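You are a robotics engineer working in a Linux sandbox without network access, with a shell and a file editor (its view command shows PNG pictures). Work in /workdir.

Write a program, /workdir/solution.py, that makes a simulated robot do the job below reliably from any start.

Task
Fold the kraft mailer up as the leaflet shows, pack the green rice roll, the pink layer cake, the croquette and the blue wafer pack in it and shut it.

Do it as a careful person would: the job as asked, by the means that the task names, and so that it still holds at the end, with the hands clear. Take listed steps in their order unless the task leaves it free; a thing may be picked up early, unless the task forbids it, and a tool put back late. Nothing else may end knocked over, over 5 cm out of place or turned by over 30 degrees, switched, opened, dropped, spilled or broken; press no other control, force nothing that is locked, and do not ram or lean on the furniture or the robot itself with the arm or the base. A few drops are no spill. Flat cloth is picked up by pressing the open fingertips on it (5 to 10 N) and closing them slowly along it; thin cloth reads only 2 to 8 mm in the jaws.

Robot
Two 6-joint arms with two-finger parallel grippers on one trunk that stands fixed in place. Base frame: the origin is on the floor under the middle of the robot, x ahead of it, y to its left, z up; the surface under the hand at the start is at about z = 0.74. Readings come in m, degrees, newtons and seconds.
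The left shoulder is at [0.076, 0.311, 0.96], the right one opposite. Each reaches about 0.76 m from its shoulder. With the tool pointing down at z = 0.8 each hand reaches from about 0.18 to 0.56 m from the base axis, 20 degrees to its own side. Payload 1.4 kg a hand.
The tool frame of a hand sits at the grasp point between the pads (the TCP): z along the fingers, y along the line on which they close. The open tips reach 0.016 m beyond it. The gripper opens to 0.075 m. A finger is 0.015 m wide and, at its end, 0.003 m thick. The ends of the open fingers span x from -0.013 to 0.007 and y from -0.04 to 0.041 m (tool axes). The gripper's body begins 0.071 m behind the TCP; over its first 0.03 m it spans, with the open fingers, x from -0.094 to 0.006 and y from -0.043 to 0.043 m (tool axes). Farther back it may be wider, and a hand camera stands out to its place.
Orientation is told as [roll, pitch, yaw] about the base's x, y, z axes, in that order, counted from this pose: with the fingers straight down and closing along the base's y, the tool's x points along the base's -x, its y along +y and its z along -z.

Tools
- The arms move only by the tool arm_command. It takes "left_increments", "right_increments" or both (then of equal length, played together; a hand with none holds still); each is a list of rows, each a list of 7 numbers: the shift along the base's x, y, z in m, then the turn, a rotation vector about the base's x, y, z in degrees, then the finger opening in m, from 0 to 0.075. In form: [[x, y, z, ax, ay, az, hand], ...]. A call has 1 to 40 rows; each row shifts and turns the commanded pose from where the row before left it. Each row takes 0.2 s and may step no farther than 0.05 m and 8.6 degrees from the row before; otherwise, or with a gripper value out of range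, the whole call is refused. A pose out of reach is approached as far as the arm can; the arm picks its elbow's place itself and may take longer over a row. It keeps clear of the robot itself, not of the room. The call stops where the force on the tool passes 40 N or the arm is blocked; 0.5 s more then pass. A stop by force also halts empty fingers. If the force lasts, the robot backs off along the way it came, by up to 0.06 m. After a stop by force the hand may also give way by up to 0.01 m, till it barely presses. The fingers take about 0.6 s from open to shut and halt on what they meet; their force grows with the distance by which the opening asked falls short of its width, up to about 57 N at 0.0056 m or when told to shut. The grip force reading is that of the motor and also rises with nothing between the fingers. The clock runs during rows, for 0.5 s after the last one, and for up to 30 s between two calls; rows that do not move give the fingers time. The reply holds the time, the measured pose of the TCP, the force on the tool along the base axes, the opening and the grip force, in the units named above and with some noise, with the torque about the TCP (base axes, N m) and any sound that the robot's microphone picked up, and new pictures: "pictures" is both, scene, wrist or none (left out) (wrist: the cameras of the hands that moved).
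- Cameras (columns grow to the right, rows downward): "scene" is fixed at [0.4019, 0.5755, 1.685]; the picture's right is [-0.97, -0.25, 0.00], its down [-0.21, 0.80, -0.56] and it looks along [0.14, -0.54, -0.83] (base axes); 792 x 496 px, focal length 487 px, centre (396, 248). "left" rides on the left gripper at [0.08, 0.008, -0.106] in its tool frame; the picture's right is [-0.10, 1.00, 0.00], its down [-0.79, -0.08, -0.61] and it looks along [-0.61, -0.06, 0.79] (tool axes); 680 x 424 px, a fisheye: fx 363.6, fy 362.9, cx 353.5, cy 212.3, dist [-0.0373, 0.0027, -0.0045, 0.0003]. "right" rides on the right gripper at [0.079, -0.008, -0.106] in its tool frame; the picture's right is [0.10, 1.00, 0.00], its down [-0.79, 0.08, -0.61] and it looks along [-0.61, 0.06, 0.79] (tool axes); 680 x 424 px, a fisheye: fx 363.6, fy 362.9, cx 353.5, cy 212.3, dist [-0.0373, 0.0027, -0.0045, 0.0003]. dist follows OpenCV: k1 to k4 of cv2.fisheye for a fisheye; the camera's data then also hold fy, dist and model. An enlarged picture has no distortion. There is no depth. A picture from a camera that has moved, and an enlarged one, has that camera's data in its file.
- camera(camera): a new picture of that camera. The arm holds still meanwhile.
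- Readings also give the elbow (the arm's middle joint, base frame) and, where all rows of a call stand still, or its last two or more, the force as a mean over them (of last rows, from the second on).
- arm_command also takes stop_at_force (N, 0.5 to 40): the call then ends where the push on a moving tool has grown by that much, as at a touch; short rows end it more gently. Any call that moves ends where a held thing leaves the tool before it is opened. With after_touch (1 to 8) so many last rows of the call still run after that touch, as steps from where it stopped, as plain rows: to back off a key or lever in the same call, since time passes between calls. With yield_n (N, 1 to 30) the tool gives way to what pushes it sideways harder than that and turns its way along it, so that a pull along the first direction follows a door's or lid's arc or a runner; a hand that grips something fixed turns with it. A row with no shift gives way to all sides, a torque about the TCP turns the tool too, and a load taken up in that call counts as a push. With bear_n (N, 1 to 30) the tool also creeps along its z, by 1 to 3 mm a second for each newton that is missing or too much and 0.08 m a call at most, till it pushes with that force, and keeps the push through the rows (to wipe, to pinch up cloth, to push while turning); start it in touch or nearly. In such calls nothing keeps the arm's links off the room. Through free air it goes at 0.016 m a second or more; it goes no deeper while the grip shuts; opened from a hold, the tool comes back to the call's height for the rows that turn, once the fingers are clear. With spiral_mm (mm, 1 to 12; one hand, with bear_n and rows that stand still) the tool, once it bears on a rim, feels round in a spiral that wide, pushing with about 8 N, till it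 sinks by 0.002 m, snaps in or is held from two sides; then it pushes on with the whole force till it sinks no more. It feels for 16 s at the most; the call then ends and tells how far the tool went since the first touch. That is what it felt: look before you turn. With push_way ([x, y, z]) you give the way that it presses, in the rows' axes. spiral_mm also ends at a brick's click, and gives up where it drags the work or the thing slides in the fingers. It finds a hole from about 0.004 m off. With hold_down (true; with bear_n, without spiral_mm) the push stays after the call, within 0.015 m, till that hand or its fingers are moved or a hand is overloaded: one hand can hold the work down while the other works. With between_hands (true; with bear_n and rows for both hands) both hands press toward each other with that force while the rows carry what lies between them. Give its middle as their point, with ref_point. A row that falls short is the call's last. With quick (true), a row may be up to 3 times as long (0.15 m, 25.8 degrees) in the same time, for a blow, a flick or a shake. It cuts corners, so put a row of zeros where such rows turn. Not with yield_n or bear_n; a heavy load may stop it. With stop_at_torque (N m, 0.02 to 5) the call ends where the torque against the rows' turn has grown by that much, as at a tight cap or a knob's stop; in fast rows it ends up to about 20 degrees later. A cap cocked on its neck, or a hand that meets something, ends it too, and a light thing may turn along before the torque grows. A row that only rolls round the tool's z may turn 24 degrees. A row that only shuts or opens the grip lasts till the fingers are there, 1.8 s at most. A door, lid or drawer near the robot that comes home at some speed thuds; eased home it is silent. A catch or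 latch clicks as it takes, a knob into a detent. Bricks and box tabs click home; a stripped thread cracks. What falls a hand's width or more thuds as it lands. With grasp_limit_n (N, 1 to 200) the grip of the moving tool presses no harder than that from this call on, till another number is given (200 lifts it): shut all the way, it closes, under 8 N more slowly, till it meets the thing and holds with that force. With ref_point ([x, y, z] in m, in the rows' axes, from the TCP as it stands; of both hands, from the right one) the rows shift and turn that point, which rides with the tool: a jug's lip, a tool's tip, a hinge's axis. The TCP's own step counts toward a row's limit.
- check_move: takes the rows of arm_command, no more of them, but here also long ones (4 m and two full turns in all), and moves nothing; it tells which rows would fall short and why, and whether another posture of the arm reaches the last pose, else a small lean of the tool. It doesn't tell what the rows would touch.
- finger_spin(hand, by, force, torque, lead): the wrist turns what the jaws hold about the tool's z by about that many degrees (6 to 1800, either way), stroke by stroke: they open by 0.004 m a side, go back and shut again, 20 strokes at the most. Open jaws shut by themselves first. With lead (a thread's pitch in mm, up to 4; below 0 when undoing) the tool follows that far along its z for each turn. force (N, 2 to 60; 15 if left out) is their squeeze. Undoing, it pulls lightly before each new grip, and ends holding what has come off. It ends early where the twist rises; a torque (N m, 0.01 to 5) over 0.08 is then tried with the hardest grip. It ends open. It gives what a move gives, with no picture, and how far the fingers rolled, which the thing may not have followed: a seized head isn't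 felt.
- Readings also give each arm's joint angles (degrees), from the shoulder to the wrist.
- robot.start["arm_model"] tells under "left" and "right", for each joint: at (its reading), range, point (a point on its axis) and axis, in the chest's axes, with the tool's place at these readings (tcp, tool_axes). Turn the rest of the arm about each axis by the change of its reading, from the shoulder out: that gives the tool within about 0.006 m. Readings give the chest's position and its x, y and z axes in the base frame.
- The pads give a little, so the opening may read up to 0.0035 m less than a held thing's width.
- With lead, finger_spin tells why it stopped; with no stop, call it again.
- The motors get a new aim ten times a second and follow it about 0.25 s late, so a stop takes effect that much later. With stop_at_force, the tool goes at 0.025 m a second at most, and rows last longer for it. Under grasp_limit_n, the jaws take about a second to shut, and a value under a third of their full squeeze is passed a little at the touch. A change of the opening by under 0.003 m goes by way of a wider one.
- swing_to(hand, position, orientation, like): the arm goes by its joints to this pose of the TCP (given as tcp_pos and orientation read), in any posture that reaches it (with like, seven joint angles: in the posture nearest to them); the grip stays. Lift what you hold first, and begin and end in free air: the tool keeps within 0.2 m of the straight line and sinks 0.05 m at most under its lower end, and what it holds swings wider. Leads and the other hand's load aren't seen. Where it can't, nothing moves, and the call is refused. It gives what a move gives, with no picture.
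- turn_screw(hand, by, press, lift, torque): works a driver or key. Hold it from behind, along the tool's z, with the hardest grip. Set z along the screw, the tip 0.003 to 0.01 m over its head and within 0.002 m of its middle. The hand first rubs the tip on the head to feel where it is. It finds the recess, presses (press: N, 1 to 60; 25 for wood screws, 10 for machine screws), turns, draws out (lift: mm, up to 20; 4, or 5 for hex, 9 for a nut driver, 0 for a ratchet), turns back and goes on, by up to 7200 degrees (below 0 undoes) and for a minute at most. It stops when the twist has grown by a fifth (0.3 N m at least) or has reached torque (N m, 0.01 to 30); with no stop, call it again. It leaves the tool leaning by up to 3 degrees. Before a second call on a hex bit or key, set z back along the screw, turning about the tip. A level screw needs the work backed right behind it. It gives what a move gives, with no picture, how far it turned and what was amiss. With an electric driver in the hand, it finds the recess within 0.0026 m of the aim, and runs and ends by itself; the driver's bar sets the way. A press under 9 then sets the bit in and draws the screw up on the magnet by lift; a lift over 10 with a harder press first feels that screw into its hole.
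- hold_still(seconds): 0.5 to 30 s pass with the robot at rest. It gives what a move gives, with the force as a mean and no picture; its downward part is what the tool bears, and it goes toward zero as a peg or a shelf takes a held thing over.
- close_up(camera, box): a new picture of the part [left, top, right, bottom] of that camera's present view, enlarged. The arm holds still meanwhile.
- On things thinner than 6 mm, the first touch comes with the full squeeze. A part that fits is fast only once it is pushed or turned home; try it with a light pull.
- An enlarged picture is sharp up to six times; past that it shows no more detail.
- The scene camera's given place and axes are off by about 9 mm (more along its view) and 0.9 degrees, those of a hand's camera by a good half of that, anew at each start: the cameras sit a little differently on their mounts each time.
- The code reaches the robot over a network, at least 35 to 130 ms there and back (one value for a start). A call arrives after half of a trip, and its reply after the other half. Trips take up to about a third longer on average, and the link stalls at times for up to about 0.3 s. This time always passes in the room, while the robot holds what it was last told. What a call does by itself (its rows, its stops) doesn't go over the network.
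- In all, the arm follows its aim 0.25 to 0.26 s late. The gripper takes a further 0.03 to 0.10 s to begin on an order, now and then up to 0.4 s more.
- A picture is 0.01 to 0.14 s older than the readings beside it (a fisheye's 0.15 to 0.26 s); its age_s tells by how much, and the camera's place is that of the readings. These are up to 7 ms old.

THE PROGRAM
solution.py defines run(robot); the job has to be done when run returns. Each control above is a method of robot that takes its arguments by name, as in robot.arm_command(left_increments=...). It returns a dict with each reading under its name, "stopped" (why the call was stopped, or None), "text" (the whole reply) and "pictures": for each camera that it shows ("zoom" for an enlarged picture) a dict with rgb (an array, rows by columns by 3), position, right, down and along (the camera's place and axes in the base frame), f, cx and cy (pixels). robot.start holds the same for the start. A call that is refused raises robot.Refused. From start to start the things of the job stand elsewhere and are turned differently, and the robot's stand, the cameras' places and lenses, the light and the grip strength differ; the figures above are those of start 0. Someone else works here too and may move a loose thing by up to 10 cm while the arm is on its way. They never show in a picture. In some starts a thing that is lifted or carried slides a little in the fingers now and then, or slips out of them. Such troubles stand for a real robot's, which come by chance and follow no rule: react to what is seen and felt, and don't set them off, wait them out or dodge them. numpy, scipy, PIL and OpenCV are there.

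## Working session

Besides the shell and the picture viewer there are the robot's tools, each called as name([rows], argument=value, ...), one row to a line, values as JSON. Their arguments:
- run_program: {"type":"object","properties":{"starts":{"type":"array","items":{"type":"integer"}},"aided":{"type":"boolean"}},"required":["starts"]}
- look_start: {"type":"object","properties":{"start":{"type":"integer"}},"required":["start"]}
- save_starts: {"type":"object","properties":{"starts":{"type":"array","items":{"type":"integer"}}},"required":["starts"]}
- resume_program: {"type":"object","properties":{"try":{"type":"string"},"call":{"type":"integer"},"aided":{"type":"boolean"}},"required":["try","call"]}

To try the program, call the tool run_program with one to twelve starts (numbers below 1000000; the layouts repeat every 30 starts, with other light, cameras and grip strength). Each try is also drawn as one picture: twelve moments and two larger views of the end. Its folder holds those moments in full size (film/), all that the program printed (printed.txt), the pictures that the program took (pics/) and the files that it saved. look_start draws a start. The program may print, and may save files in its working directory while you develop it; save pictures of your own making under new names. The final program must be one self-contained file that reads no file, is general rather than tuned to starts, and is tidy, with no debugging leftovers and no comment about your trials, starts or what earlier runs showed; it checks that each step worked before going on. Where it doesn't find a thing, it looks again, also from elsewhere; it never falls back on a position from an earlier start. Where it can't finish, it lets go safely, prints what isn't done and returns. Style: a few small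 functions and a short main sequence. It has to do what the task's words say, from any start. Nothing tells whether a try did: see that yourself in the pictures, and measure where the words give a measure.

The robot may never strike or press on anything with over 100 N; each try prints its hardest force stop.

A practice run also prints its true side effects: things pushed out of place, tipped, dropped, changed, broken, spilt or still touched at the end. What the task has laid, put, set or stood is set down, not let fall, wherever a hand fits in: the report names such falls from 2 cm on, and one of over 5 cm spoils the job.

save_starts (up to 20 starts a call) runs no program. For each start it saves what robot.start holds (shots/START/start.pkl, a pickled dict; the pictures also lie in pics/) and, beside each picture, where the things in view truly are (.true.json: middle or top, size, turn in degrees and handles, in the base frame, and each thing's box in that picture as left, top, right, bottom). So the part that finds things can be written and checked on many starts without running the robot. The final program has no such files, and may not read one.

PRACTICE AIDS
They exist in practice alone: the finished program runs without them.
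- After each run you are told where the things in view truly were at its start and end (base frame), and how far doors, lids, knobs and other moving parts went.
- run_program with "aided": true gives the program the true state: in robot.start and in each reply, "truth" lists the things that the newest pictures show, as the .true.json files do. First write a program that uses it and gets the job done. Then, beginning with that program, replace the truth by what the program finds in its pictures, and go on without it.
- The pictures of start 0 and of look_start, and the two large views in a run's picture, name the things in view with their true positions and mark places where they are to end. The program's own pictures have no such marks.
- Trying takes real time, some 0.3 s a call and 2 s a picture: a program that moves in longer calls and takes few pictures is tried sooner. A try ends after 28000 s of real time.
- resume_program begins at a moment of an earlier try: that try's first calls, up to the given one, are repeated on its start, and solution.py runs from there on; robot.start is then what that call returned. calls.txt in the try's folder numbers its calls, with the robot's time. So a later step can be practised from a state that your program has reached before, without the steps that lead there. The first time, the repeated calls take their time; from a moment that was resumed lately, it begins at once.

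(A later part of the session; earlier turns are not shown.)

```bash
cd /workdir; cat src/c_belief.py
```

```text
# ---------------------------------------------------------------- seeing

def warmth(rgb):
    """How much redder than blue each pixel is, and how bright."""
    image = cv2.GaussianBlur(rgb.astype(np.float32), (0, 0), 0.8)
    return (image[..., 0] - image[..., 2]) / (image[..., 0] + image[..., 2] + 40), image.mean(2)


def finger_apex(picture, guess, zoom=4, half=48):
    """The pixel at the very end of the dark finger near the guessed pixel, or None."""
    x0, y0 = int(guess[0] - half), int(guess[1] - half)
    grey = picture['rgb'][y0:y0 + 2 * half + 20, x0:x0 + 2 * half].astype(np.float32).max(2)
    grey = cv2.resize(cv2.GaussianBlur(grey, (0, 0), 0.6), None, fx=zoom, fy=zoom, interpolation=cv2.INTER_CUBIC)
    level = 0.6 * np.percentile(grey, 3) + 0.4 * np.percentile(grey, 70)
    for _ in range(2):
        dark = cv2.morphologyEx((grey < level).astype(np.uint8), cv2.MORPH_OPEN, np.ones((2 * zoom, 2 * zoom)))
        n, labels, stats, _ = cv2.connectedComponentsWithStats(dark)
        blobs = [k for k in range(1, n) if 6 * zoom < stats[k, 1] < len(grey) - 12 * zoom
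                 and stats[k, 1] + stats[k, 3] == len(grey)]
        if not blobs:
            return None
        ys, xs = np.nonzero(labels == max(blobs, key=lambda k: stats[k, 4]))
        top = ys.min()
        x = xs[ys < top + 3 * zoom].mean()
        beyond = grey[top - 6 * zoom:top - 3 * zoom, max(0, int(x) - 4 * zoom):int(x) + 4 * zoom]
        level = 0.5 * (grey[top + 6 * zoom, int(x)] + np.median(beyond))
    return np.array([x0 + (x + 0.5) / zoom, y0 + top / zoom])


class Belief:
    """One Kalman filter for the errors of both arms and all cameras, and for the mailer's place and creases.

    Each joint has a fixed error, one that drifts as it turns, and play that trails its last motion.
    A posture is an array of two rows: the joints' readings, and the side (-1 to 1) their play is on.
    """
    FIXED = {'left': slice(0, 6), 'right': slice(24, 30)}
    DRIFT = {'left': slice(6, 12), 'right': slice(30, 36)}
    PLAY = {'left': slice(12, 18), 'right': slice(36, 42)}
    MOUNT = {'left': slice(18, 24), 'right': slice(42, 48), 'scene': slice(48, 54)}
    CARD = slice(54, 57 + len(CREASES))
    DRIFT_SD = np.radians([0.5, 0.4, 0.4, 0.5, 0.5, 0.5])
    STRIDE = np.r_[0.03, 0.03, np.radians([12] + [30] * len(CREASES))]

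    def __init__(self, chains):
        self.chains = chains
        self.x = np.zeros(self.CARD.stop)
        sd = np.full(len(self.x), 1e-3)
        for hand in HANDS:
            sd[self.FIXED[hand]] = np.radians([1.0, 1.5, 1.5, 2.0, 2.0, 2.0])
            sd[self.DRIFT[hand]] = self.DRIFT_SD
            self.x[self.PLAY[hand]], sd[self.PLAY[hand]] = np.radians(0.2), np.radians(0.15)
            sd[self.MOUNT[hand]] = [0.005] * 3 + [0.009] * 3
        sd[self.MOUNT['scene']] = [0.01] * 3 + [0.014] * 3
        self.P = np.diag(sd ** 2)
        self.seen_from = {}
        self.table_edge = 0.1

    def card(self, x=None):
        return Card((self.x if x is None else x)[self.CARD])

    def index(self, crease):
        return self.CARD.start + 3 + CREASES.index(crease)

    def loosen(self, mm, degrees):
        """The mailer may have been shifted and turned by about so much, and its creases may have eased a little."""
        k = np.arange(self.CARD.start, self.CARD.stop)
        self.P[k, k] += np.r_[mm / 1000, mm / 1000, np.radians([degrees] + [0.7] * len(CREASES))] ** 2

    def expect(self, crease, degrees, give):
        k = self.index(crease)
        self.x[k], self.P[k], self.P[:, k] = np.radians(degrees), 0.0, 0.0
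        self.P[k, k] = np.radians(give) ** 2

    def doubt(self, crease, degrees):
        self.P[self.index(crease), self.index(crease)] += np.radians(degrees) ** 2

    def kept(self, hand, q):
        """How much of each joint's changing error still holds at q."""
        moved = np.abs(q - self.seen_from.get(hand, q))
        return np.exp(-0.5 * (moved / 0.9) ** 2 - moved / 6.0)

    def advance(self, hand, q):
        keep, k = 0.995 * self.kept(hand, q), self.DRIFT[hand]
        self.x[k] *= keep
        self.P[k] *= keep[:, None]
        self.P[:, k] *= keep
        self.P[k, k] += np.diag(self.DRIFT_SD ** 2 * (1 - keep ** 2))
        self.seen_from[hand] = q

    def joint_error(self, hand, posture, x=None):
        x = self.x if x is None else x
        return x[self.FIXED[hand]] + self.kept(hand, posture[0]) * x[self.DRIFT[hand]] - posture[1] * x[self.PLAY[hand]]

    def correction(self, hand, posture, x=None):
        """The rigid motion that takes the hand from where it is read to where it truly is."""
        p0, R0, _, _ = self.chains[hand].forward(posture[0])
        p1, R1, _, _ = self.chains[hand].forward(posture[0] + self.joint_error(hand, posture, x))
        R = R1 @ R0.T
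        return R, p1 - R @ p0

    def camera(self, picture, x=None):
        """The picture with its camera's true pose, and how that pose changes with the state."""
        x = self.x if x is None else x
        name, posture = picture['camera'], picture.get('posture')
        axes = np.array([picture['right'], picture['down'], picture['along']]).T
        mount = x[self.MOUNT[name]]
        position, axes = picture['position'] + axes @ mount[:3], axes @ turn(mount[3:])
        J = np.zeros((6, len(x)))
        if name in HANDS:
            R, t = self.correction(name, posture, x)
            position, axes = R @ position + t, R @ axes
            J[:, self.FIXED[name]] = J[:, self.DRIFT[name]] = self.chains[name].jacobian(posture[0], position)
            J[:, self.PLAY[name]] = -J[:, self.FIXED[name]] * posture[1]
        J[:, self.MOUNT[name]] = np.kron(np.eye(2), axes)
        return dict(picture, position=position, right=axes[:, 0], down=axes[:, 1], along=axes[:, 2]), J

    def calibrate_mount(self, picture, tcp, tool, opening):
        """Find the hand camera's place on the gripper from both fingertips in its picture."""
        k = self.MOUNT[picture['camera']]
        tips = tcp + np.array([[0.0055, s * (opening / 2 + 0.0016), 0.0155] for s in (-1, 1)]) @ tool.T
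        axes = np.array([picture['right'], picture['down'], picture['along']]).T

        def pixels(mount):
            right, down, along = (axes @ turn(mount[3:])).T
            return project(dict(picture, position=picture['position'] + axes @ mount[:3],
                                right=right, down=down, along=along), tips).ravel()

        found = [finger_apex(picture, guess) for guess in pixels(self.x[k]).reshape(2, 2)]
        if found[0] is None or found[1] is None:
            return False
        x, J = self.x, np.zeros((4, len(self.x)))
        for _ in range(3):
            J[:, k] = np.array([pixels(x[k] + d) - pixels(x[k]) for d in 1e-5 * np.eye(6)]).T / 1e-5
            surprise = np.ravel(found) - pixels(x[k]) + J @ (x - self.x)
            S = J @ self.P @ J.T + 0.4 ** 2 * np.eye(4)
            gain = self.P @ J.T @ np.linalg.inv(S)
            x = self.x + gain @ surprise
        if surprise @ np.linalg.solve(S, surprise) > 25:
            return False
        self.x, self.P = x, self.P - gain @ J @ self.P
        return True

    def outline(self, picture, x):
        """The mailer's outline in a picture: pixels, outward normals, and their rates of change with the state."""
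        cam, Jcam = self.camera(picture, x)
        card = self.card(x)
        points, out, faces = card.rim()
        sight = unit(points - cam['position'])
        away = unit(np.cross(sight, np.cross(out, faces)))
        away *= np.sign(np.sum(away * out, 1))[:, None]
        points = points + HALF_CARD * faces * np.sign(np.sum(away * faces, 1))[:, None]
        pixels = project(cam, points)
        height, width = picture['rgb'].shape[:2]
        keep = (np.abs(pixels - [width / 2, height / 2]) < [width / 2 - 3, height / 2 - 3]).all(1)
        keep &= sight @ cam['along'] > 0.3
        for gap in (0.001, 0.003):
            keep &= card.hit(cam['position'], unit(points + gap * away - cam['position']))[0] < 0
        points, pixels, away, panels = points[keep], pixels[keep], away[keep], RIM_PANEL[keep]
        rate = np.stack([project(cam, points + d) - pixels for d in 1e-5 * np.eye(3)], -1) / 1e-5
        along = unit(np.einsum('nij,nj->ni', rate, np.cross(out, faces)[keep]))
        normal = along[:, ::-1] * [1, -1]
        normal *= np.sign(np.einsum('ni,nij,nj->n', normal, rate, away))[:, None]
        G = np.einsum('ni,nij->nj', normal, rate)
        J = -np.hstack([G, np.cross(points - cam['position'], G)]) @ Jcam
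        J[:, self.CARD] = np.einsum('nkj,nj->nk', card.motion(points, panels), G)
        return pixels, normal, J, panels

    def update(self, pictures, unsure=()):
        """Fit the state to pictures, searching widely for the mailer's place and for the creases that are unsure."""
        views = [(picture, *warmth(picture['rgb'])) for picture in pictures]
        for picture in pictures:
            if picture['camera'] in HANDS:
                self.advance(picture['camera'], picture['posture'][0])
        x, P = self.x.copy(), self.P.copy()
        for view in views:
            self.fit_edges(*view)
        jump = self.better_overlap(views, [0, 1, 2] + [3 + CREASES.index(crease) for crease in unsure])
        if jump.any():
            x[self.CARD] = self.x[self.CARD] + jump
            P[self.CARD, self.CARD] += np.diag(((jump != 0) * self.STRIDE / 4) ** 2)
            self.x, self.P = x, P
            self.loosen(4, 2)
            for view in views:
                self.fit_edges(*view)

    def votes(self, picture, warm, light):
        """The picture's camera, and at every fourth pixel how much speaks for card there rather than for table."""
        cam, warm, light = self.camera(picture)[0], warm[2::4, 2::4], light[2::4, 2::4]
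        x, y, _ = on_plane(cam, np.indices(warm.shape)[::-1].transpose(1, 2, 0) * 4 + 2.5, TABLE).transpose(2, 0, 1)
        kraft = (warm > 0.09) & (light > 45) & (np.abs(x - self.table_edge - 0.23) < 0.22) & (np.abs(y) < 0.5)
        return cam, (kraft * 1.0 - ((warm < -0.01) & (light > 70))) / max(kraft.sum(), 600)

    def better_overlap(self, views, free):
        """The change in these entries of the mailer's state that makes it cover the kraft in the pictures best."""
        ballots = [self.votes(*view) for view in views]

        def score(jump):
            rim, total = Card(self.x[self.CARD] + jump).rim()[0], 0.0
            for cam, votes in ballots:
                pixels = np.clip(np.round(project(cam, rim) / 4 - 0.6), -500, 500).astype(np.int32)
                mask = np.zeros(votes.shape, np.uint8)
                for k in range(len(NAMES)):
                    cv2.fillPoly(mask, [pixels[RIM_PANEL == k]], 1)
                total += votes[mask > 0].sum() / len(ballots)
            return total - 0.02 * jump[:3].any() - 0.008 * np.count_nonzero(jump[3:]) - 0.003 * np.abs(jump / self.STRIDE).sum()

        steps = [size * row for row in np.diag(self.STRIDE)[free] for size in (-3, -2, -1, -0.5, -0.25, 0.25, 0.5, 1, 2, 3)]
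        jump = np.zeros_like(self.STRIDE)
        best = score(jump)
        first = best  #D
        for _ in range(12):
            scores = [score(jump + step) for step in steps]
            if max(scores) <= best:
                break
            jump, best = jump + steps[np.argmax(scores)], max(scores)
        self.overlap = first, best, jump  #D
        return jump

    def fit_edges(self, picture, warm, light):
        """Fit the state to the edges between card and table near the expected outline."""
        x, spread = self.x, self.P
        information = np.linalg.inv(self.P)
        for tolerance in (6.0, 4.0, 2.5, 1.5, 1.0, 0.8):
            pixels, normal, J, panels = self.outline(picture, x)
            if len(pixels) < 10:
                return
            reach = np.minimum(2.5 * np.sqrt(np.einsum('ni,ij,nj->n', J, spread, J)) + 2 * tolerance, 70)
            steps = np.arange(-int(reach.max()) - 5, int(reach.max()) + 5.5, 0.5)
            line = pixels[:, None] + steps[None, :, None] * normal[:, None]
            w, lit = sample(warm, line), sample(light, line) > 45
            edge = (w[:, 6:-10] - w[:, 10:-6]) * (lit[:, :-16] & lit[:, 16:] & (w[:, :-16] > 0.09) & (w[:, 16:] < 0.02))
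            steps = steps[8:-8]
            edge *= np.abs(steps) <= reach[:, None]
            peak = (edge[:, 1:-1] >= edge[:, :-2]) & (edge[:, 1:-1] > edge[:, 2:]) & (edge[:, 1:-1] > 0.04)
            nearest = np.where(peak, np.abs(steps[1:-1]), np.inf).argmin(1) + 1
            ok = peak.any(1)
            if ok.sum() < 10:
                return
            offset, Jk = steps[nearest][ok], J[ok]
            step = np.zeros_like(x)
            for scale in np.geomspace(max(np.median(np.abs(offset)), tolerance), tolerance, 6):
                weight = 1 / (1 + ((offset - Jk @ step) / scale) ** 2) ** 2 / (1.5 * scale) ** 2
                spread = np.linalg.inv(information + (Jk.T * weight) @ Jk)
                step = spread @ (Jk.T @ (weight * offset) - information @ (x - self.x))
            x = x + step
        self.x, self.P = x, (spread + spread.T) / 2
        self.trace[picture['camera']] = (pixels, pixels[ok] + offset[:, None] * normal[ok], np.abs(offset - Jk @ step) < 2)  #D
```

```bash
cd /workdir; cat src/d_rig.py
```

```text
# ---------------------------------------------------------------- moving

class Hand:
    """One arm's readings and the pose that it was last told."""
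    LAG = np.radians([0.18, 0.45, 0.42, 0.35, 0.22, 0.22])
    STIFFNESS = np.array([80.0, 80.0, 80.0, 40.0, 12.0, 15.0])
    push = np.zeros(3)

    def __init__(self, name, belief, reply):
        self.name, self.belief, self.chain = name, belief, belief.chains[name]
        self.sense = np.zeros(6)
        self.read(reply)
        self.told_opening = float(np.clip(self.opening, 0, 0.075))
        self.settle()

    def read(self, reply):
        self.q = np.radians(reply[self.name + '_joint angles'])[Chain.JOINTS]
        self.tcp = np.array(reply[self.name + '_tcp_pos'])
        self.tool = Rotation.from_euler('xyz', reply[self.name + '_orientation'], degrees=True).as_matrix() @ DOWN
        self.force = np.array(reply[self.name + '_wrist_force'])
        self.opening = reply[self.name + '_gripper_width']

    def settle(self):
        """Take it that the arm has been told to stay where it is."""
        self.told, self.push = (self.tcp, self.tool), np.zeros(3)
        self.aim = self.pose()
        self.aim_q = self.q + self.belief.joint_error(self.name, self.posture())

    def posture(self):
        return np.array([self.q, self.sense])

    def pose(self):
        """Where the point between the fingertips truly is, and the tool's axes."""
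        R, t = self.belief.correction(self.name, self.posture())
        return R @ (self.tcp + TIP * self.tool[:, 2]) + t, R @ self.tool

    def reaches(self, tip, R, stretch=0.495):
        """Whether the arm takes this pose with some play left in its joints and the wrist no farther out than so."""
        q, miss = self.chain.inverse(tip - TIP * R[:, 2], R, self.chain.zero)
        points = self.chain.forward(q)[2]
        spare = np.minimum(q - self.chain.limits[:, 0], self.chain.limits[:, 1] - q).min()
        return miss < 1e-3 and spare > 0.07 and np.linalg.norm(points[3] - points[1]) < stretch

    def within_reach(self, tip, R):
        """These axes, leaned towards the shoulder as far as the arm needs to reach tip with a bent elbow."""
        across = np.cross(UP, self.chain.points[1] - tip)
        leaned = (spin(across, lean) @ R for lean in range(0, 60, 3))
        return next((axes for axes in leaned if self.reaches(tip, axes, 0.475)), R)

    def steer(self, tip, R, push):
        """The TCP pose to ask for so that the fingertips truly come to tip and push there with a force."""
        q, miss = self.chain.inverse(tip - TIP * R[:, 2], R, self.aim_q)
        if miss > 0.08:
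            raise Failed(f'the {self.name} hand cannot reach where it is needed')
        self.sense = np.clip(self.sense + (q - self.aim_q) / np.radians(0.25), -1, 1)
        self.aim, self.aim_q, self.push = (tip, R), q, push
        self.miss = miss  #D
        lean = push @ self.chain.jacobian(q, tip)[:3] / self.STIFFNESS
        q = q - self.belief.joint_error(self.name, np.array([q, self.sense])) + self.sense * self.LAG + lean
        return self.chain.forward(np.clip(q, *self.chain.limits.T))[:2]

    def row(self, tip, R, opening, push):
        """The row of arm_command that takes the hand there from where it was last told to be."""
        p, R = self.steer(tip, R, push)
        shift, angle = p - self.told[0], np.degrees(rotvec(R @ self.told[1].T))
        cut = min(1.0, 0.049 / (np.linalg.norm(shift) + 1e-9), 8.5 / (np.linalg.norm(angle) + 1e-9))
        self.told = (self.told[0] + cut * shift, turn(np.radians(cut * angle)) @ self.told[1])
        self.told_opening = float(np.clip(opening, 0, 0.075))
        return [*map(float, cut * shift), *map(float, cut * angle), self.told_opening]


class Rig:
    """The robot, moved by where its fingertips are truly to go."""
    clicks = 0

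    def __init__(self, robot):
        self.robot = robot
        start = robot.start
        self.belief = Belief({h: Chain(start['arm_model'][h], np.array(start['chest position'])) for h in HANDS})
        self.hands = {h: Hand(h, self.belief, start) for h in HANDS}
        self.holds = {}
        self.room = (-0.3, 0.3)
        self.lid_hand, self.front_hand = HANDS

    def station(self, half, reach):
        """The x, y and bearing of the place nearest the robot's middle that has so much free table to each side."""
        right, left = self.room
        half = min(half, (left - right) / 2)
        y = np.clip(0.0, right + half, left - half)
        return reach - y * y, y, 95 * y

    def wait(self, seconds):
        self.take(self.robot.hold_still(seconds=seconds))

    def take(self, reply):
        for hand in self.hands.values():
            hand.read(reply)
        self.reply = reply  #D
        self.clicks += sum(line.count('click') for line in reply['text'].split('\n') if line.startswith('heard'))
        return reply

    def picture(self, camera):
        picture = dict(self.robot.camera(camera=camera)['pictures'][camera], camera=camera)
        if camera in HANDS:
            picture['posture'] = self.hands[camera].posture()
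        return picture

    def plan(self, goals, speed, turning):
        """The rows, played together, that lead each named hand straight to its (tip, axes, opening, push)."""
        legs, count = {}, 1
        for name, goal in goals.items():
            hand = self.hands[name]
            tip, R, opening, push = (*goal, np.zeros(3))[:4]
            tip, R = hand.aim[0] if tip is None else tip, hand.aim[1] if R is None else R
            swing = rotvec(R @ hand.aim[1].T)
            shift = tip - TIP * R[:, 2] - hand.aim[0] + TIP * hand.aim[1][:, 2]
            count = max(count, np.linalg.norm(shift) / speed, np.degrees(np.linalg.norm(swing)) / turning,
                        np.linalg.norm(push - hand.push) / 5.0)
            legs[name] = (*hand.aim, hand.told_opening, hand.push, tip, swing,
                          hand.told_opening if opening is None else opening, push)
        return [{name: self.hands[name].row(tip0 + s * (tip - tip0), turn(s * swing) @ R0,
                                            opening0 + s * (opening - opening0), push0 + s * (push - push0))
                 for name, (tip0, R0, opening0, push0, tip, swing, opening, push) in legs.items()}
                for s in np.linspace(0, 1, 1 + int(np.ceil(count - 1e-6)))[1:]]

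    def move(self, paths, speed=0.03, turning=7.5, rest=0, **options):
        """Lead each named hand through its list of (tip, axes, opening, push); None keeps what it had.

        The lists are played together. speed and turning are the most for one row.
        """
        rows, legs, before = [], [], {name: dict(vars(self.hands[name])) for name in paths}
        try:
            for k in range(max(len(path) for path in paths.values())):
                rows += self.plan({name: path[min(k, len(path) - 1)] for name, path in paths.items()}, speed, turning)
                legs += [k] * (len(rows) - len(legs))
        except Failed:
            for name in paths:
                vars(self.hands[name]).update(before[name])
            raise
        rows += [{name: [0.0] * 6 + row[6:] for name, row in rows[-1].items()}] * rest
        for first in range(0, len(rows), 40):
            chunk = {name + '_increments': [row[name] for row in rows[first:first + 40]] for name in paths}
            reply = self.take(self.robot.arm_command(**chunk, pictures='none', **options))
            if reply['stopped']:
                last = min(first + int(re.search(r'row (\d+)|$', reply['stopped']).group(1) or 1), len(legs)) - 1
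                self.halted({name: row[6] for name, row in rows[last].items()})
                if 'left the tool' not in reply['stopped']:
                    raise Failed('a hand was stopped on its way')
                return self.move({name: path[min(legs[last], len(path) - 1):] for name, path in paths.items()},
                                 speed, turning, rest, **options)
            if 'out of reach' in reply['text']:
                short = max(np.linalg.norm(self.hands[name].tcp - self.hands[name].told[0]) for name in paths)
                for name in paths:
                    self.hands[name].settle()
                if short > 0.07:
                    raise Failed('a hand could not get to where it is needed')

    def halted(self, openings):
        """Take it that both arms stay where they are, with these finger openings."""
        for name, hand in self.hands.items():
            hand.told_opening = openings.get(name, hand.told_opening)
            hand.settle()

    def travel(self, goals):
        """Go straight through free air to a (tip, axes, opening) each, turning the way that the joints allow."""
        paths = {}
        for name, (tip, R, opening) in goals.items():
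            hand = self.hands[name]
            q = hand.chain.inverse(tip - TIP * R[:, 2], R, hand.chain.zero)[0]
            count = 1 + int(np.abs(q - hand.aim_q).max() / np.radians(60))
            paths[name] = [(hand.aim[0] + s * (tip - hand.aim[0]), hand.chain.forward(hand.aim_q + s * (q - hand.aim_q))[1],
                            opening) for s in np.arange(1, count) / count] + [(tip, R, opening)]
        self.move(paths, speed=0.045)

    def look(self, *cameras, mm=2.0, unsure=()):
        """Bring the belief up to date with new pictures, and return the mailer as it now is."""
        self.belief.loosen(mm, mm / 2)
        self.belief.update([self.picture(camera) for camera in cameras], unsure)
        return self.belief.card()

    def park(self, *names):
        """Raise hands beside the mailer, with their cameras on it."""
        y = self.belief.card().origin[1]
        self.travel({name: (np.array([0.36, y + SIDE[name] * 0.25, 0.95]), tool_axes(UP, SIDE[name] * LEFT), 0.075)
                     for name in names})

    def press_on(self, name, point, axes, force):
        """Set a hand's shut fingertips down on a point and keep them pressing there."""
        self.travel({name: (point + UP * 0.1, axes, 0.0)})
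        self.move({name: [(point + UP * 0.012, None, None)]}, speed=0.045)
        self.move({name: [(point - UP * 0.006, None, None)]}, speed=0.004)
        self.move({name: [(point, None, None, -force * UP)]})

    def lift_off(self, name, height=0.1):
        tip = self.hands[name].pose()[0]
        self.move({name: [(tip, None, None), (tip + UP * height, None, None)]}, speed=0.04)

    def riding(self, name, panel):
        """A function that gives, for any state of the mailer, the hand's pose if it keeps its place on a panel."""
        card, k, (tip, axes) = self.belief.card(), NAMES.index(panel), self.hands[name].aim
        tip, axes = (tip - card.t[k]) @ card.R[k], card.R[k].T @ axes
        return lambda card: (card.R[k] @ tip + card.t[k], card.R[k] @ axes, 0.0)
```

```bash
cd /workdir; cat src/e_find.py src/f_flat.py src/g_walls.py
```

```text
# ---------------------------------------------------------------- finding things

CELL = 0.004
GRID = np.stack(np.meshgrid(np.arange(0.1, 0.85, CELL), np.arange(-0.72, 0.66, CELL), TABLE, indexing='ij'), -1)[:, :, 0]


def from_above(cam, image, z=TABLE):
    """A picture laid out on the grid of the table, zero where it does not reach."""
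    points = GRID + UP * (z - TABLE)
    return sample(image, project(cam, points)) * (unit(points - cam['position']) @ cam['along'] > 0.4)


def blank_rings():
    """A band just inside and one just outside the flat blank's outline, centred on the base panel."""
    size = int(0.32 / CELL)
    mask = np.zeros((2 * size + 1, 2 * size + 1), np.uint8)
    for _, _, _, outline in PANELS.values():
        cv2.fillPoly(mask, [np.round(np.array(outline)[:, ::-1] / 1000 / CELL + size).astype(np.int32)], 1)
    disc = cv2.getStructuringElement(cv2.MORPH_ELLIPSE, (11, 11))
    return (mask - cv2.erode(mask, disc)).astype(np.float32), (cv2.dilate(mask, disc) - mask).astype(np.float32)


def find_blank(belief, pictures):
    """The place at which the flat blank best fits all pictures."""
    maps = []
    for picture in pictures:
        cam, (warm, light) = belief.camera(picture)[0], warmth(picture['rgb'])
        maps.append([from_above(cam, (test & (light > 50)).astype(np.float32)) for test in (warm > 0.09, warm < -0.01)])
    rings, best = blank_rings(), (0.0, None)
    size = len(rings[0])
    for yaw in range(-180, 180, 4):
        warp = cv2.getRotationMatrix2D((size // 2, size // 2), yaw, 1.0)
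        inner, outer = (cv2.warpAffine(ring, warp, (size, size)) / ring.sum() for ring in rings)
        total = 0.0
        for kraft, blue in maps:
            fit = (cv2.filter2D(kraft, -1, inner - 0.5 * outer, borderType=cv2.BORDER_CONSTANT)
                   + cv2.filter2D(blue, -1, outer - inner, borderType=cv2.BORDER_CONSTANT)) / 2
            total = total + cv2.dilate(fit, np.ones((7, 7))) + 0.2 * fit
        if total.max() > best[0]:
            best = (total.max(), [*GRID[np.unravel_index(total.argmax(), total.shape)][:2], np.radians(yaw)])
    return best[1]


def free_table(belief, pictures):
    """The x of the table's near edge, and the y at which the room round the blank ends to the right and left."""
    card = belief.card()
    flat = np.clip(((GRID - card.origin) @ card.axes)[..., :2] * 2000 + 600, 0, 1199).astype(int)
    blank = (PANEL_MAP[flat[..., 1], flat[..., 0]] >= 0).astype(np.uint8)
    near, around = (cv2.dilate(blank, np.ones((n, n))) > 0 for n in (7, 21))
    table, taken = np.zeros(blank.shape, bool), np.zeros(blank.shape, np.uint8)
    for picture in pictures:
        cam = belief.camera(picture)[0]
        warm, light = (from_above(cam, image) for image in warmth(picture['rgb']))
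        bare = around & ~near & (warm < -0.01) & (light > 70)
        if bare.sum() > 50:
            lit = light > 0.65 * np.median(light[bare])
            table |= lit & (warm < 0.6 * np.median(warm[bare]))
            taken |= lit & (warm > 0.4 * np.median(warm[bare])) & ~near
    x, y = GRID[..., 0], GRID[..., 1]
    rows = cv2.erode((table & (np.abs(y) < 0.45)).astype(np.uint8), np.ones((7, 7))).sum(1) > 10
    edge = x[rows.argmax(), 0] - 3 * CELL
    taken = cv2.morphologyEx(taken & ~table, cv2.MORPH_OPEN, np.ones((5, 5))) > 0
    taken &= (x > edge + 0.03) & (x < min(edge + 0.4, 0.62))
    middle = card.at(*HUB, 0)[1]
    return edge, y[taken & (y < middle)].max(initial=-0.4), y[taken & (y > middle)].min(initial=0.4)


# ---------------------------------------------------------------- the flat blank

def survey(rig, middle, calibrate=False):
    """Look at the flat blank from above with both hands and the scene camera."""
    rig.move({name: [(np.array([0.38, 0.5 * middle + side * 0.27, 0.97]), tool_axes(UP, side * LEFT), 0.075)]
              for name, side in SIDE.items()}, speed=0.045, rest=1)
    pictures = [rig.picture(camera) for camera in (*HANDS, 'scene')]
    belief = rig.belief
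    for picture, hand in zip(pictures, rig.hands.values()):
        if calibrate:
            belief.calibrate_mount(picture, hand.tcp, hand.tool, hand.opening)
    belief.x[belief.CARD][:3] = find_blank(belief, pictures)
    belief.loosen(12, 3)
    belief.update(pictures)
    return pictures


def drag(rig, shift, angle, force=10.0):
    """Press on the blank with both hands, and slide and turn it under them."""
    hub = rig.belief.card().at(*HUB, 1.6)
    shift, angle = shift / 0.72, angle / 0.72 + np.clip(angle, -6, 6)
    above, landing, slide = {}, {}, {}
    for name, side in SIDE.items():
        way = np.array([hub + s * shift + spin(UP, (s - 0.5) * angle) @ LEFT * side * 0.085
                        for s in np.linspace(0, 1, 5)])
        way = np.vstack([way, way[-1] + 0.016 * unit(way[-1] - way[-2])])
        axes = [rig.hands[name].within_reach(p, tool_axes(leaning(side * LEFT, 10), -AHEAD)) for p in way]
        above[name] = [(way[0] + UP * z, axes[0], 0.0) for z in (0.05, 0.012)]
        landing[name] = [(way[0] - UP * 0.006, None, None)]
        slide[name] = [(way[0], None, None, -force * UP)] + [
            (p, R, None, force * (0.42 * ahead - UP)) for p, R, ahead in zip(way, axes, unit(np.gradient(way, axis=0)))]
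    rig.move(above, speed=0.045)
    rig.move(landing, speed=0.004)
    rig.move(slide, speed=0.015)
    rig.move({name: [(hand.pose()[0], None, None), (hand.pose()[0] + UP * 0.05, None, None)]
              for name, hand in rig.hands.items()})


def lay_out(rig):
    """Bring the blank between the trays, with its front wall towards one hand and its lid towards the other."""
    edge, *rig.room = free_table(rig.belief, survey(rig, 0.0, calibrate=True))
    rig.belief.table_edge = edge
    x, middle, _ = rig.station(0.245, 0.38)
    side = 1 if middle + 0.03 * rig.belief.card().axes[0, 0] > 0 else -1
    rig.lid_hand, rig.front_hand = HANDS[::side]
    yaw = 90 * side - 90
    log('table', round(edge, 3), np.round(rig.room, 3).tolist(), round(middle, 3), side)  #D
    for _ in range(12):
        card = rig.belief.card()
        angle = wrap(yaw - card.yaw)
        y = rig.station(0.28, 0.38)[1] if abs(angle) > 50 else middle - 0.03 * side
        shift = np.array([max(x, edge + 0.1), y, TABLE]) - card.at(*HUB, 0)
        log('off', 1000 * shift, round(angle, 1))  #D
        if abs(angle) < 8 and np.linalg.norm(shift) < 0.02:
            return
        most = 50 if np.linalg.norm(shift) < 0.06 else 15
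        drag(rig, shift * min(1.0, 0.09 / np.linalg.norm(shift)), np.clip(angle, -most, most))
        survey(rig, middle)
    raise Failed('the blank could not be slid into place')


# ---------------------------------------------------------------- front and back wall

class Hinge:
    """Places and directions about a crease whose flap points `out` when flat and `up` when folded square."""

    def __init__(self, point, out, up=UP):
        self.point, self.out, self.up = point, out, up

    def way(self, degrees):
        return self.out * np.cos(np.radians(degrees)) + self.up * np.sin(np.radians(degrees))

    def at(self, degrees, lever, behind=0.0):
        """The place so many mm from the crease along a flap at this angle, and so many behind the flap."""
        return self.point + (lever * self.way(degrees) + behind * self.way(degrees - 90)) / 1000


def scoop(rig, name, hinge, length, angle):
    """Catch the edge of a flap that lies flat with one finger's pad, and raise the flap by an angle.

    A try that slips off still leaves the edge a little off the table, so that the next one gets under it.
    """
    hand, gap, force = rig.hands[name], 0.066, 5.0

    def pad(point, lean, push=np.zeros(3)):
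        axes = tool_axes(leaning(hinge.out, lean), np.cross(UP, hinge.out) * SIDE[name])
        return point - hinge.way(-lean) * gap / 2, axes, gap, push

    def beside(off, z, lean, forward=0.0, down=0.0):
        return pad(hinge.at(0, length + off, -z), lean, -forward * hinge.out - down * UP)

    def catch(lean):
        return [beside(off, z, lean, forward, down) for off, z, forward, down in (
            (9, 10, 0, 0), (9, 5, 0, 0), (9, 1, 0, 0), (9, -1, 0, 2), (6, -1, 2, 3), (2, -1, 4, 3), (-2, -1, force, 3),
            (-2, -1, force, 3), (0, -1, force, 2), (0, -1, force, 0))]

    rig.move({name: [beside(12, 80, 5), beside(12, 12, 5)]}, speed=0.045)
    rig.move({name: catch(4) + [beside(0, 1, 4, force), beside(0, 3, 4, force), beside(0, 3, 4), beside(12, 4, 4)]})
    for lean in (4, 4, 2, 2, 6, 6, 4, 4):
        rig.move({name: catch(lean)})
        before = hand.pose()[0] + hinge.way(-lean) * gap / 2
        rig.move({name: [beside(0, z, lean + more, force) for z, more in ((1, 0), (3, 0), (4, 5), (5, 12), (6, 18))]})
        flown = (before - hand.pose()[0] - hinge.way(-lean - 18) * gap / 2) @ hinge.out
        log('scoop', round(1000 * flown))  #D
        if flown < 0.009:
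            break
        rig.move({name: [beside(0, 12, lean)]})
    first = np.degrees(10 / length)
    rig.move({name: [pad(hinge.at(first, length), 38, -force * hinge.out)]
              + [pad(hinge.at(a, length - 15), 38, hinge.way(a + 90) * 150 / length - forward * hinge.out)
                 for a, forward in zip(np.linspace(2 * first, angle, 5), (force, 4, 2, 2, 2))]}, speed=0.02)
    rig.wait(3)
    rig.move({name: [pad(hinge.at(angle - 15, length - 15), 38), pad(hinge.at(angle - 20, length + 25), 38)]})


def sweep(rig, name, hinge, stations):
    """Push a wall round its crease with the shut fingers, through stations of angle, lever and lean."""
    path = []
    for a, b in zip(stations, stations[1:]):
        for angle, lever, lean in np.linspace(a, b, 2 + int(abs(b[0] - a[0]) / 10))[bool(path):]:
            axes = tool_axes(leaning(hinge.out, lean), np.cross(UP, hinge.out) * SIDE[name])
            push = hinge.way(angle + 90) * np.interp(angle, [20, 60, 135], [0, 130, 190]) / lever
            path.append((hinge.at(angle, lever, 3), axes, 0.0, push))
    rig.move({name: path}, speed=0.025)


class Hold:
    """One hand's pinch on a panel, by which it bends that panel's creases and holds or moves the whole box.

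    The point and the directions of the wrist and of the hand camera are given in the flat blank.
    """

    def __init__(self, rig, name, panel, point, wrist, camera, clear=70):
        self.rig, self.name, self.panel, self.clear = rig, name, panel, clear
        self.point, self.wrist, self.camera = np.r_[point, 0.0][:3], unit([*wrist, 0]), unit([*camera, 0])

    def pose(self, card, off=0.0):
        R = card.R[NAMES.index(self.panel)]
        return card.on(self.panel, *(self.point + off * self.wrist)), tool_axes(R @ self.wrist, R @ self.camera)

    def take(self):
        """Pinch the panel, unless the hand has it already."""
        if self.rig.holds.get(self.name) != self.panel:
            card = self.rig.belief.card()
            self.rig.travel({self.name: (*self.pose(card, self.clear), 0.04)})
            self.rig.move({self.name: [(*self.pose(card), 0.04)]}, speed=0.02)
            self.shut()
        return self

    def shut(self):
        self.rig.move({self.name: [(None, None, 0.02), (None, None, 0.01), (None, None, 0.0)]}, rest=2)
        if self.rig.hands[self.name].opening < 0.00055:
            raise Failed(f'the {self.name} hand missed the panel that it was to pinch')
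        self.rig.holds[self.name] = self.panel

    def lead(self, end, lift=0.0, force=3.0):
        """Move the hand as its panel moves when the mailer goes over to another state."""
        belief, pose = self.rig.belief, self.rig.riding(self.name, self.panel)
        path = [(*pose(Card(state)), -force * UP) for state in np.linspace(belief.x[belief.CARD], end, 7)]
        if lift:
            tip = path[-1][0]
            path = ([(tip + UP * lift, axes, 0.0) for tip, axes, _, _ in path[:1] + path]
                    + [(tip + UP * z, None, None) for z in np.linspace(lift, 0, 5)[1:]]
                    + [(tip, None, None, -share * force * UP) for share in (0.5, 1.0)])
        self.rig.move({self.name: path[1:]}, speed=0.02, turning=6)

    def bend(self, angles, force=3.0):
        belief = self.rig.belief
        end = belief.x.copy()
        end[[belief.index(crease) for crease in angles]] = np.radians(list(angles.values()))
        self.lead(end[belief.CARD], force=force)
        for crease, angle in angles.items():
            belief.expect(crease, angle, 3)
        belief.loosen(3, 1.5)

    def carry(self, x, y, yaw):
        belief = self.rig.belief
        end = belief.x[belief.CARD].copy()
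        end[:3] = x, y, end[2] + np.radians(wrap(yaw - np.degrees(end[2])))
        self.lead(end, lift=0.012)
        belief.x[belief.CARD] = end
        belief.loosen(5, 3)

    def roll(self, degrees, force=3.0):
        """Tip the box by so much about its edge on this hand's side."""
        card = self.rig.belief.card()
        (tip, axes), edge = self.rig.hands[self.name].aim, card.at(-SIDE[self.name] * 92, 0, 0)
        R = spin(card.way(0, -SIDE[self.name]), degrees)
        self.rig.move({self.name: [(edge + R @ (tip - edge), R @ axes, 0.0, -force * UP)]}, turning=4)

    def release(self):
        tip, axes = self.rig.hands[self.name].aim
        self.rig.holds[self.name] = None
        self.rig.move({self.name: [(None, None, width) for width in (0.004, 0.008, 0.014, 0.022, 0.03)]
                       + [(tip - (self.clear + 10) / 1000 * axes[:, 2], None, None)]})
        self.rig.belief.loosen(3, 1.5)


def front_hold(rig, name):
    u = -SIDE[name]
    return Hold(rig, name, 'front', (u * 66, -100), (u * 0.47, -1), (u, 0))


def flatten_front(rig, name, force):
    """With the outer finger of the hand that pinches it, press the front wall nearly flat and let it rise again."""
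    card, gap = rig.belief.card(), 0.04
    hinge = Hinge(card.at(-SIDE[name] * 66, -58, 0.8), card.way(0, -1))
    axes = tool_axes(slanted(card, name, 27, 25), card.way(-SIDE[name], 0))
    across = axes[:, 1] * np.sign(axes[:, 1] @ card.way(0, 1)) * gap / 2

    def pad(angle, push):
        return hinge.at(angle, 48, 2) + across, axes, gap, push * hinge.way(angle + 90)

    rig.move({name: [pad(88, 0), pad(100, 2), pad(115, 3), pad(130, 4), pad(145, 8), pad(155, force - 2), pad(163, force)]},
             speed=0.015)
    rig.wait(8)
    peek(rig, name)  #D
    missed = rig.hands[name].pose()[0][2] < TABLE + 0.013
    rig.move({name: [pad(145, 4), pad(130, 0), pad(115, 0), pad(100, 0), pad(90, 0), pad(80, 0), pad(70, 0)]})
    if missed:
        raise Failed('the finger slid off the front wall')
    rig.belief.expect('front', 90, 6)
    for side in 'LR':
        rig.belief.expect('front ear ' + side, -28, 12)
    rig.belief.loosen(3, 1.5)


def lift_flap(rig, name, crease, u, length, angle, least):
    """Scoop up the front or back wall until it stays raised by at least so much."""
    card, v = rig.look(name), PANELS[crease][2][1]
    for _ in range(4):
        if card.angle[crease] < least:
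            scoop(rig, name, Hinge(card.at(u, v * 58, 0.8), card.way(0, v)), length, angle)
            rig.belief.expect(crease, least, 12)
            card = rig.look(name, unsure=[crease])
    if card.angle[crease] < least:
        raise Failed(f'the {crease} wall could not be lifted off the table')


def crease_front(rig):
    """While one hand holds the base down, the other lifts the front wall off the table."""
    card, name, holder, side = rig.belief.card(), rig.front_hand, rig.lid_hand, SIDE[rig.lid_hand]
    rig.press_on(holder, card.at(30 * side, 15, 1.6), tool_axes(leaning(card.way(0, 1), 45), card.way(-side, 0)), 20)
    lift_flap(rig, name, 'front', 30 * side, 61, 74, 25)
    rig.move({name: [(card.at(30 * side, -130, 90), None, None)]})
    rig.lift_off(holder)


def raise_back(rig):
    """While one hand holds the base down, the other bends the back wall over until it will stay upright."""
    card, name, holder, side = rig.belief.card(), rig.lid_hand, rig.front_hand, SIDE[rig.lid_hand]
    rig.travel({name: (card.at(0, 300, 90), tool_axes(leaning(card.way(0, 1), 5), card.way(-side, 0)), 0.04)})
    rig.press_on(holder, card.at(0, -28, 1.6), tool_axes(leaning(card.way(0, -1), 45), card.way(-side, 0)), 20)
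    lift_flap(rig, name, 'back', 0, 232.7, 60, 9)
    card = rig.belief.card()
    hinge, now = Hinge(card.at(0, 58, 0.8), card.way(0, 1)), card.angle['back']
    under = max(4, now - 10)
    sweep(rig, name, hinge, [(now + 13, 260, 55), (under, 255, 55), (under + 2, 210, 55), (max(under, 55), 210, 55),
                             (70, 170, 55), (75, 45, 50), (120, 45, 30), (170, 45, 20)])
    rig.wait(12)
    peek(rig, name)  #D
    sweep(rig, name, hinge, [(170, 45, 20), (70, 45, 35), (55, 80, 45)])
    for crease, angle in (('back', 85), ('lid', 0), ('back ear L', -6), ('back ear R', -6)):
        rig.belief.expect(crease, angle, 6)
    rig.move({name: [(card.at(0, 200, 120), None, None)]}, speed=0.045)
    rig.travel({name: (card.at(-60 * side, 290, 240), tool_axes(UP, side * LEFT), 0.075)})
    rig.lift_off(holder, 0.05)
    if rig.look(*HANDS, unsure=['back']).angle['back'] < 70:
        raise Failed('the back wall did not stay up')


def turn_round(rig):
    """Carry the mailer round by its front wall, so that this wall faces the robot."""
    name, side = rig.front_hand, SIDE[rig.lid_hand]
    x, y, bearing = rig.station(0.25, 0.42)
    yaw = bearing - 90 + 15 * side
    hold = Hold(rig, name, 'front', (40 * side, -100), (0, -1), (-side, 0)).take()
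    hold.bend({'front': 88})
    rig.wait(4)
    hold.bend({'front': 78})
    hold.carry(x + 0.015, y, yaw)
    rig.look(rig.lid_hand)
    hold.bend({'front': 56})
    hold.release()
    rig.belief.expect('front', 50, 8)
    rig.park(name)
    if abs(wrap(rig.look(*HANDS, mm=6, unsure=['front', 'back']).yaw - yaw)) > 25:
        raise Failed('the mailer could not be turned round')


def raise_front(rig):
    """Square the mailer, bend its front wall so far that it stands upright by itself, and take hold of it again."""
    name, holder, side = rig.lid_hand, rig.front_hand, SIDE[rig.lid_hand]
    x, y, bearing = rig.station(0.25, 0.42)
    hold = front_hold(rig, name).take()
    hold.bend({'front': 90})
    hold.carry(x, y, bearing - 90)
    card = rig.look(holder, unsure=['front', 'back'])
    if not card.near(x, y, bearing - 90):
        raise Failed('the mailer could not be set square')
    rig.press_on(holder, card.at(40 * side, 30, 1.6), tool_axes(slanted(card, holder, 30, 18), card.way(side, 0)), 18)
    for force in (15, 19, 23):
        flatten_front(rig, name, force)
        card = rig.look(name)
        rig.move({name: [(*hold.pose(card), 0.04)]})
        hold.shut()
        hold.bend({'front': 90})
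        if card.angle['front'] > 86:
            break
    rig.lift_off(holder)
    rig.park(holder)
    if card.angle['front'] < 80:
        raise Failed('the front wall did not stay up')
```

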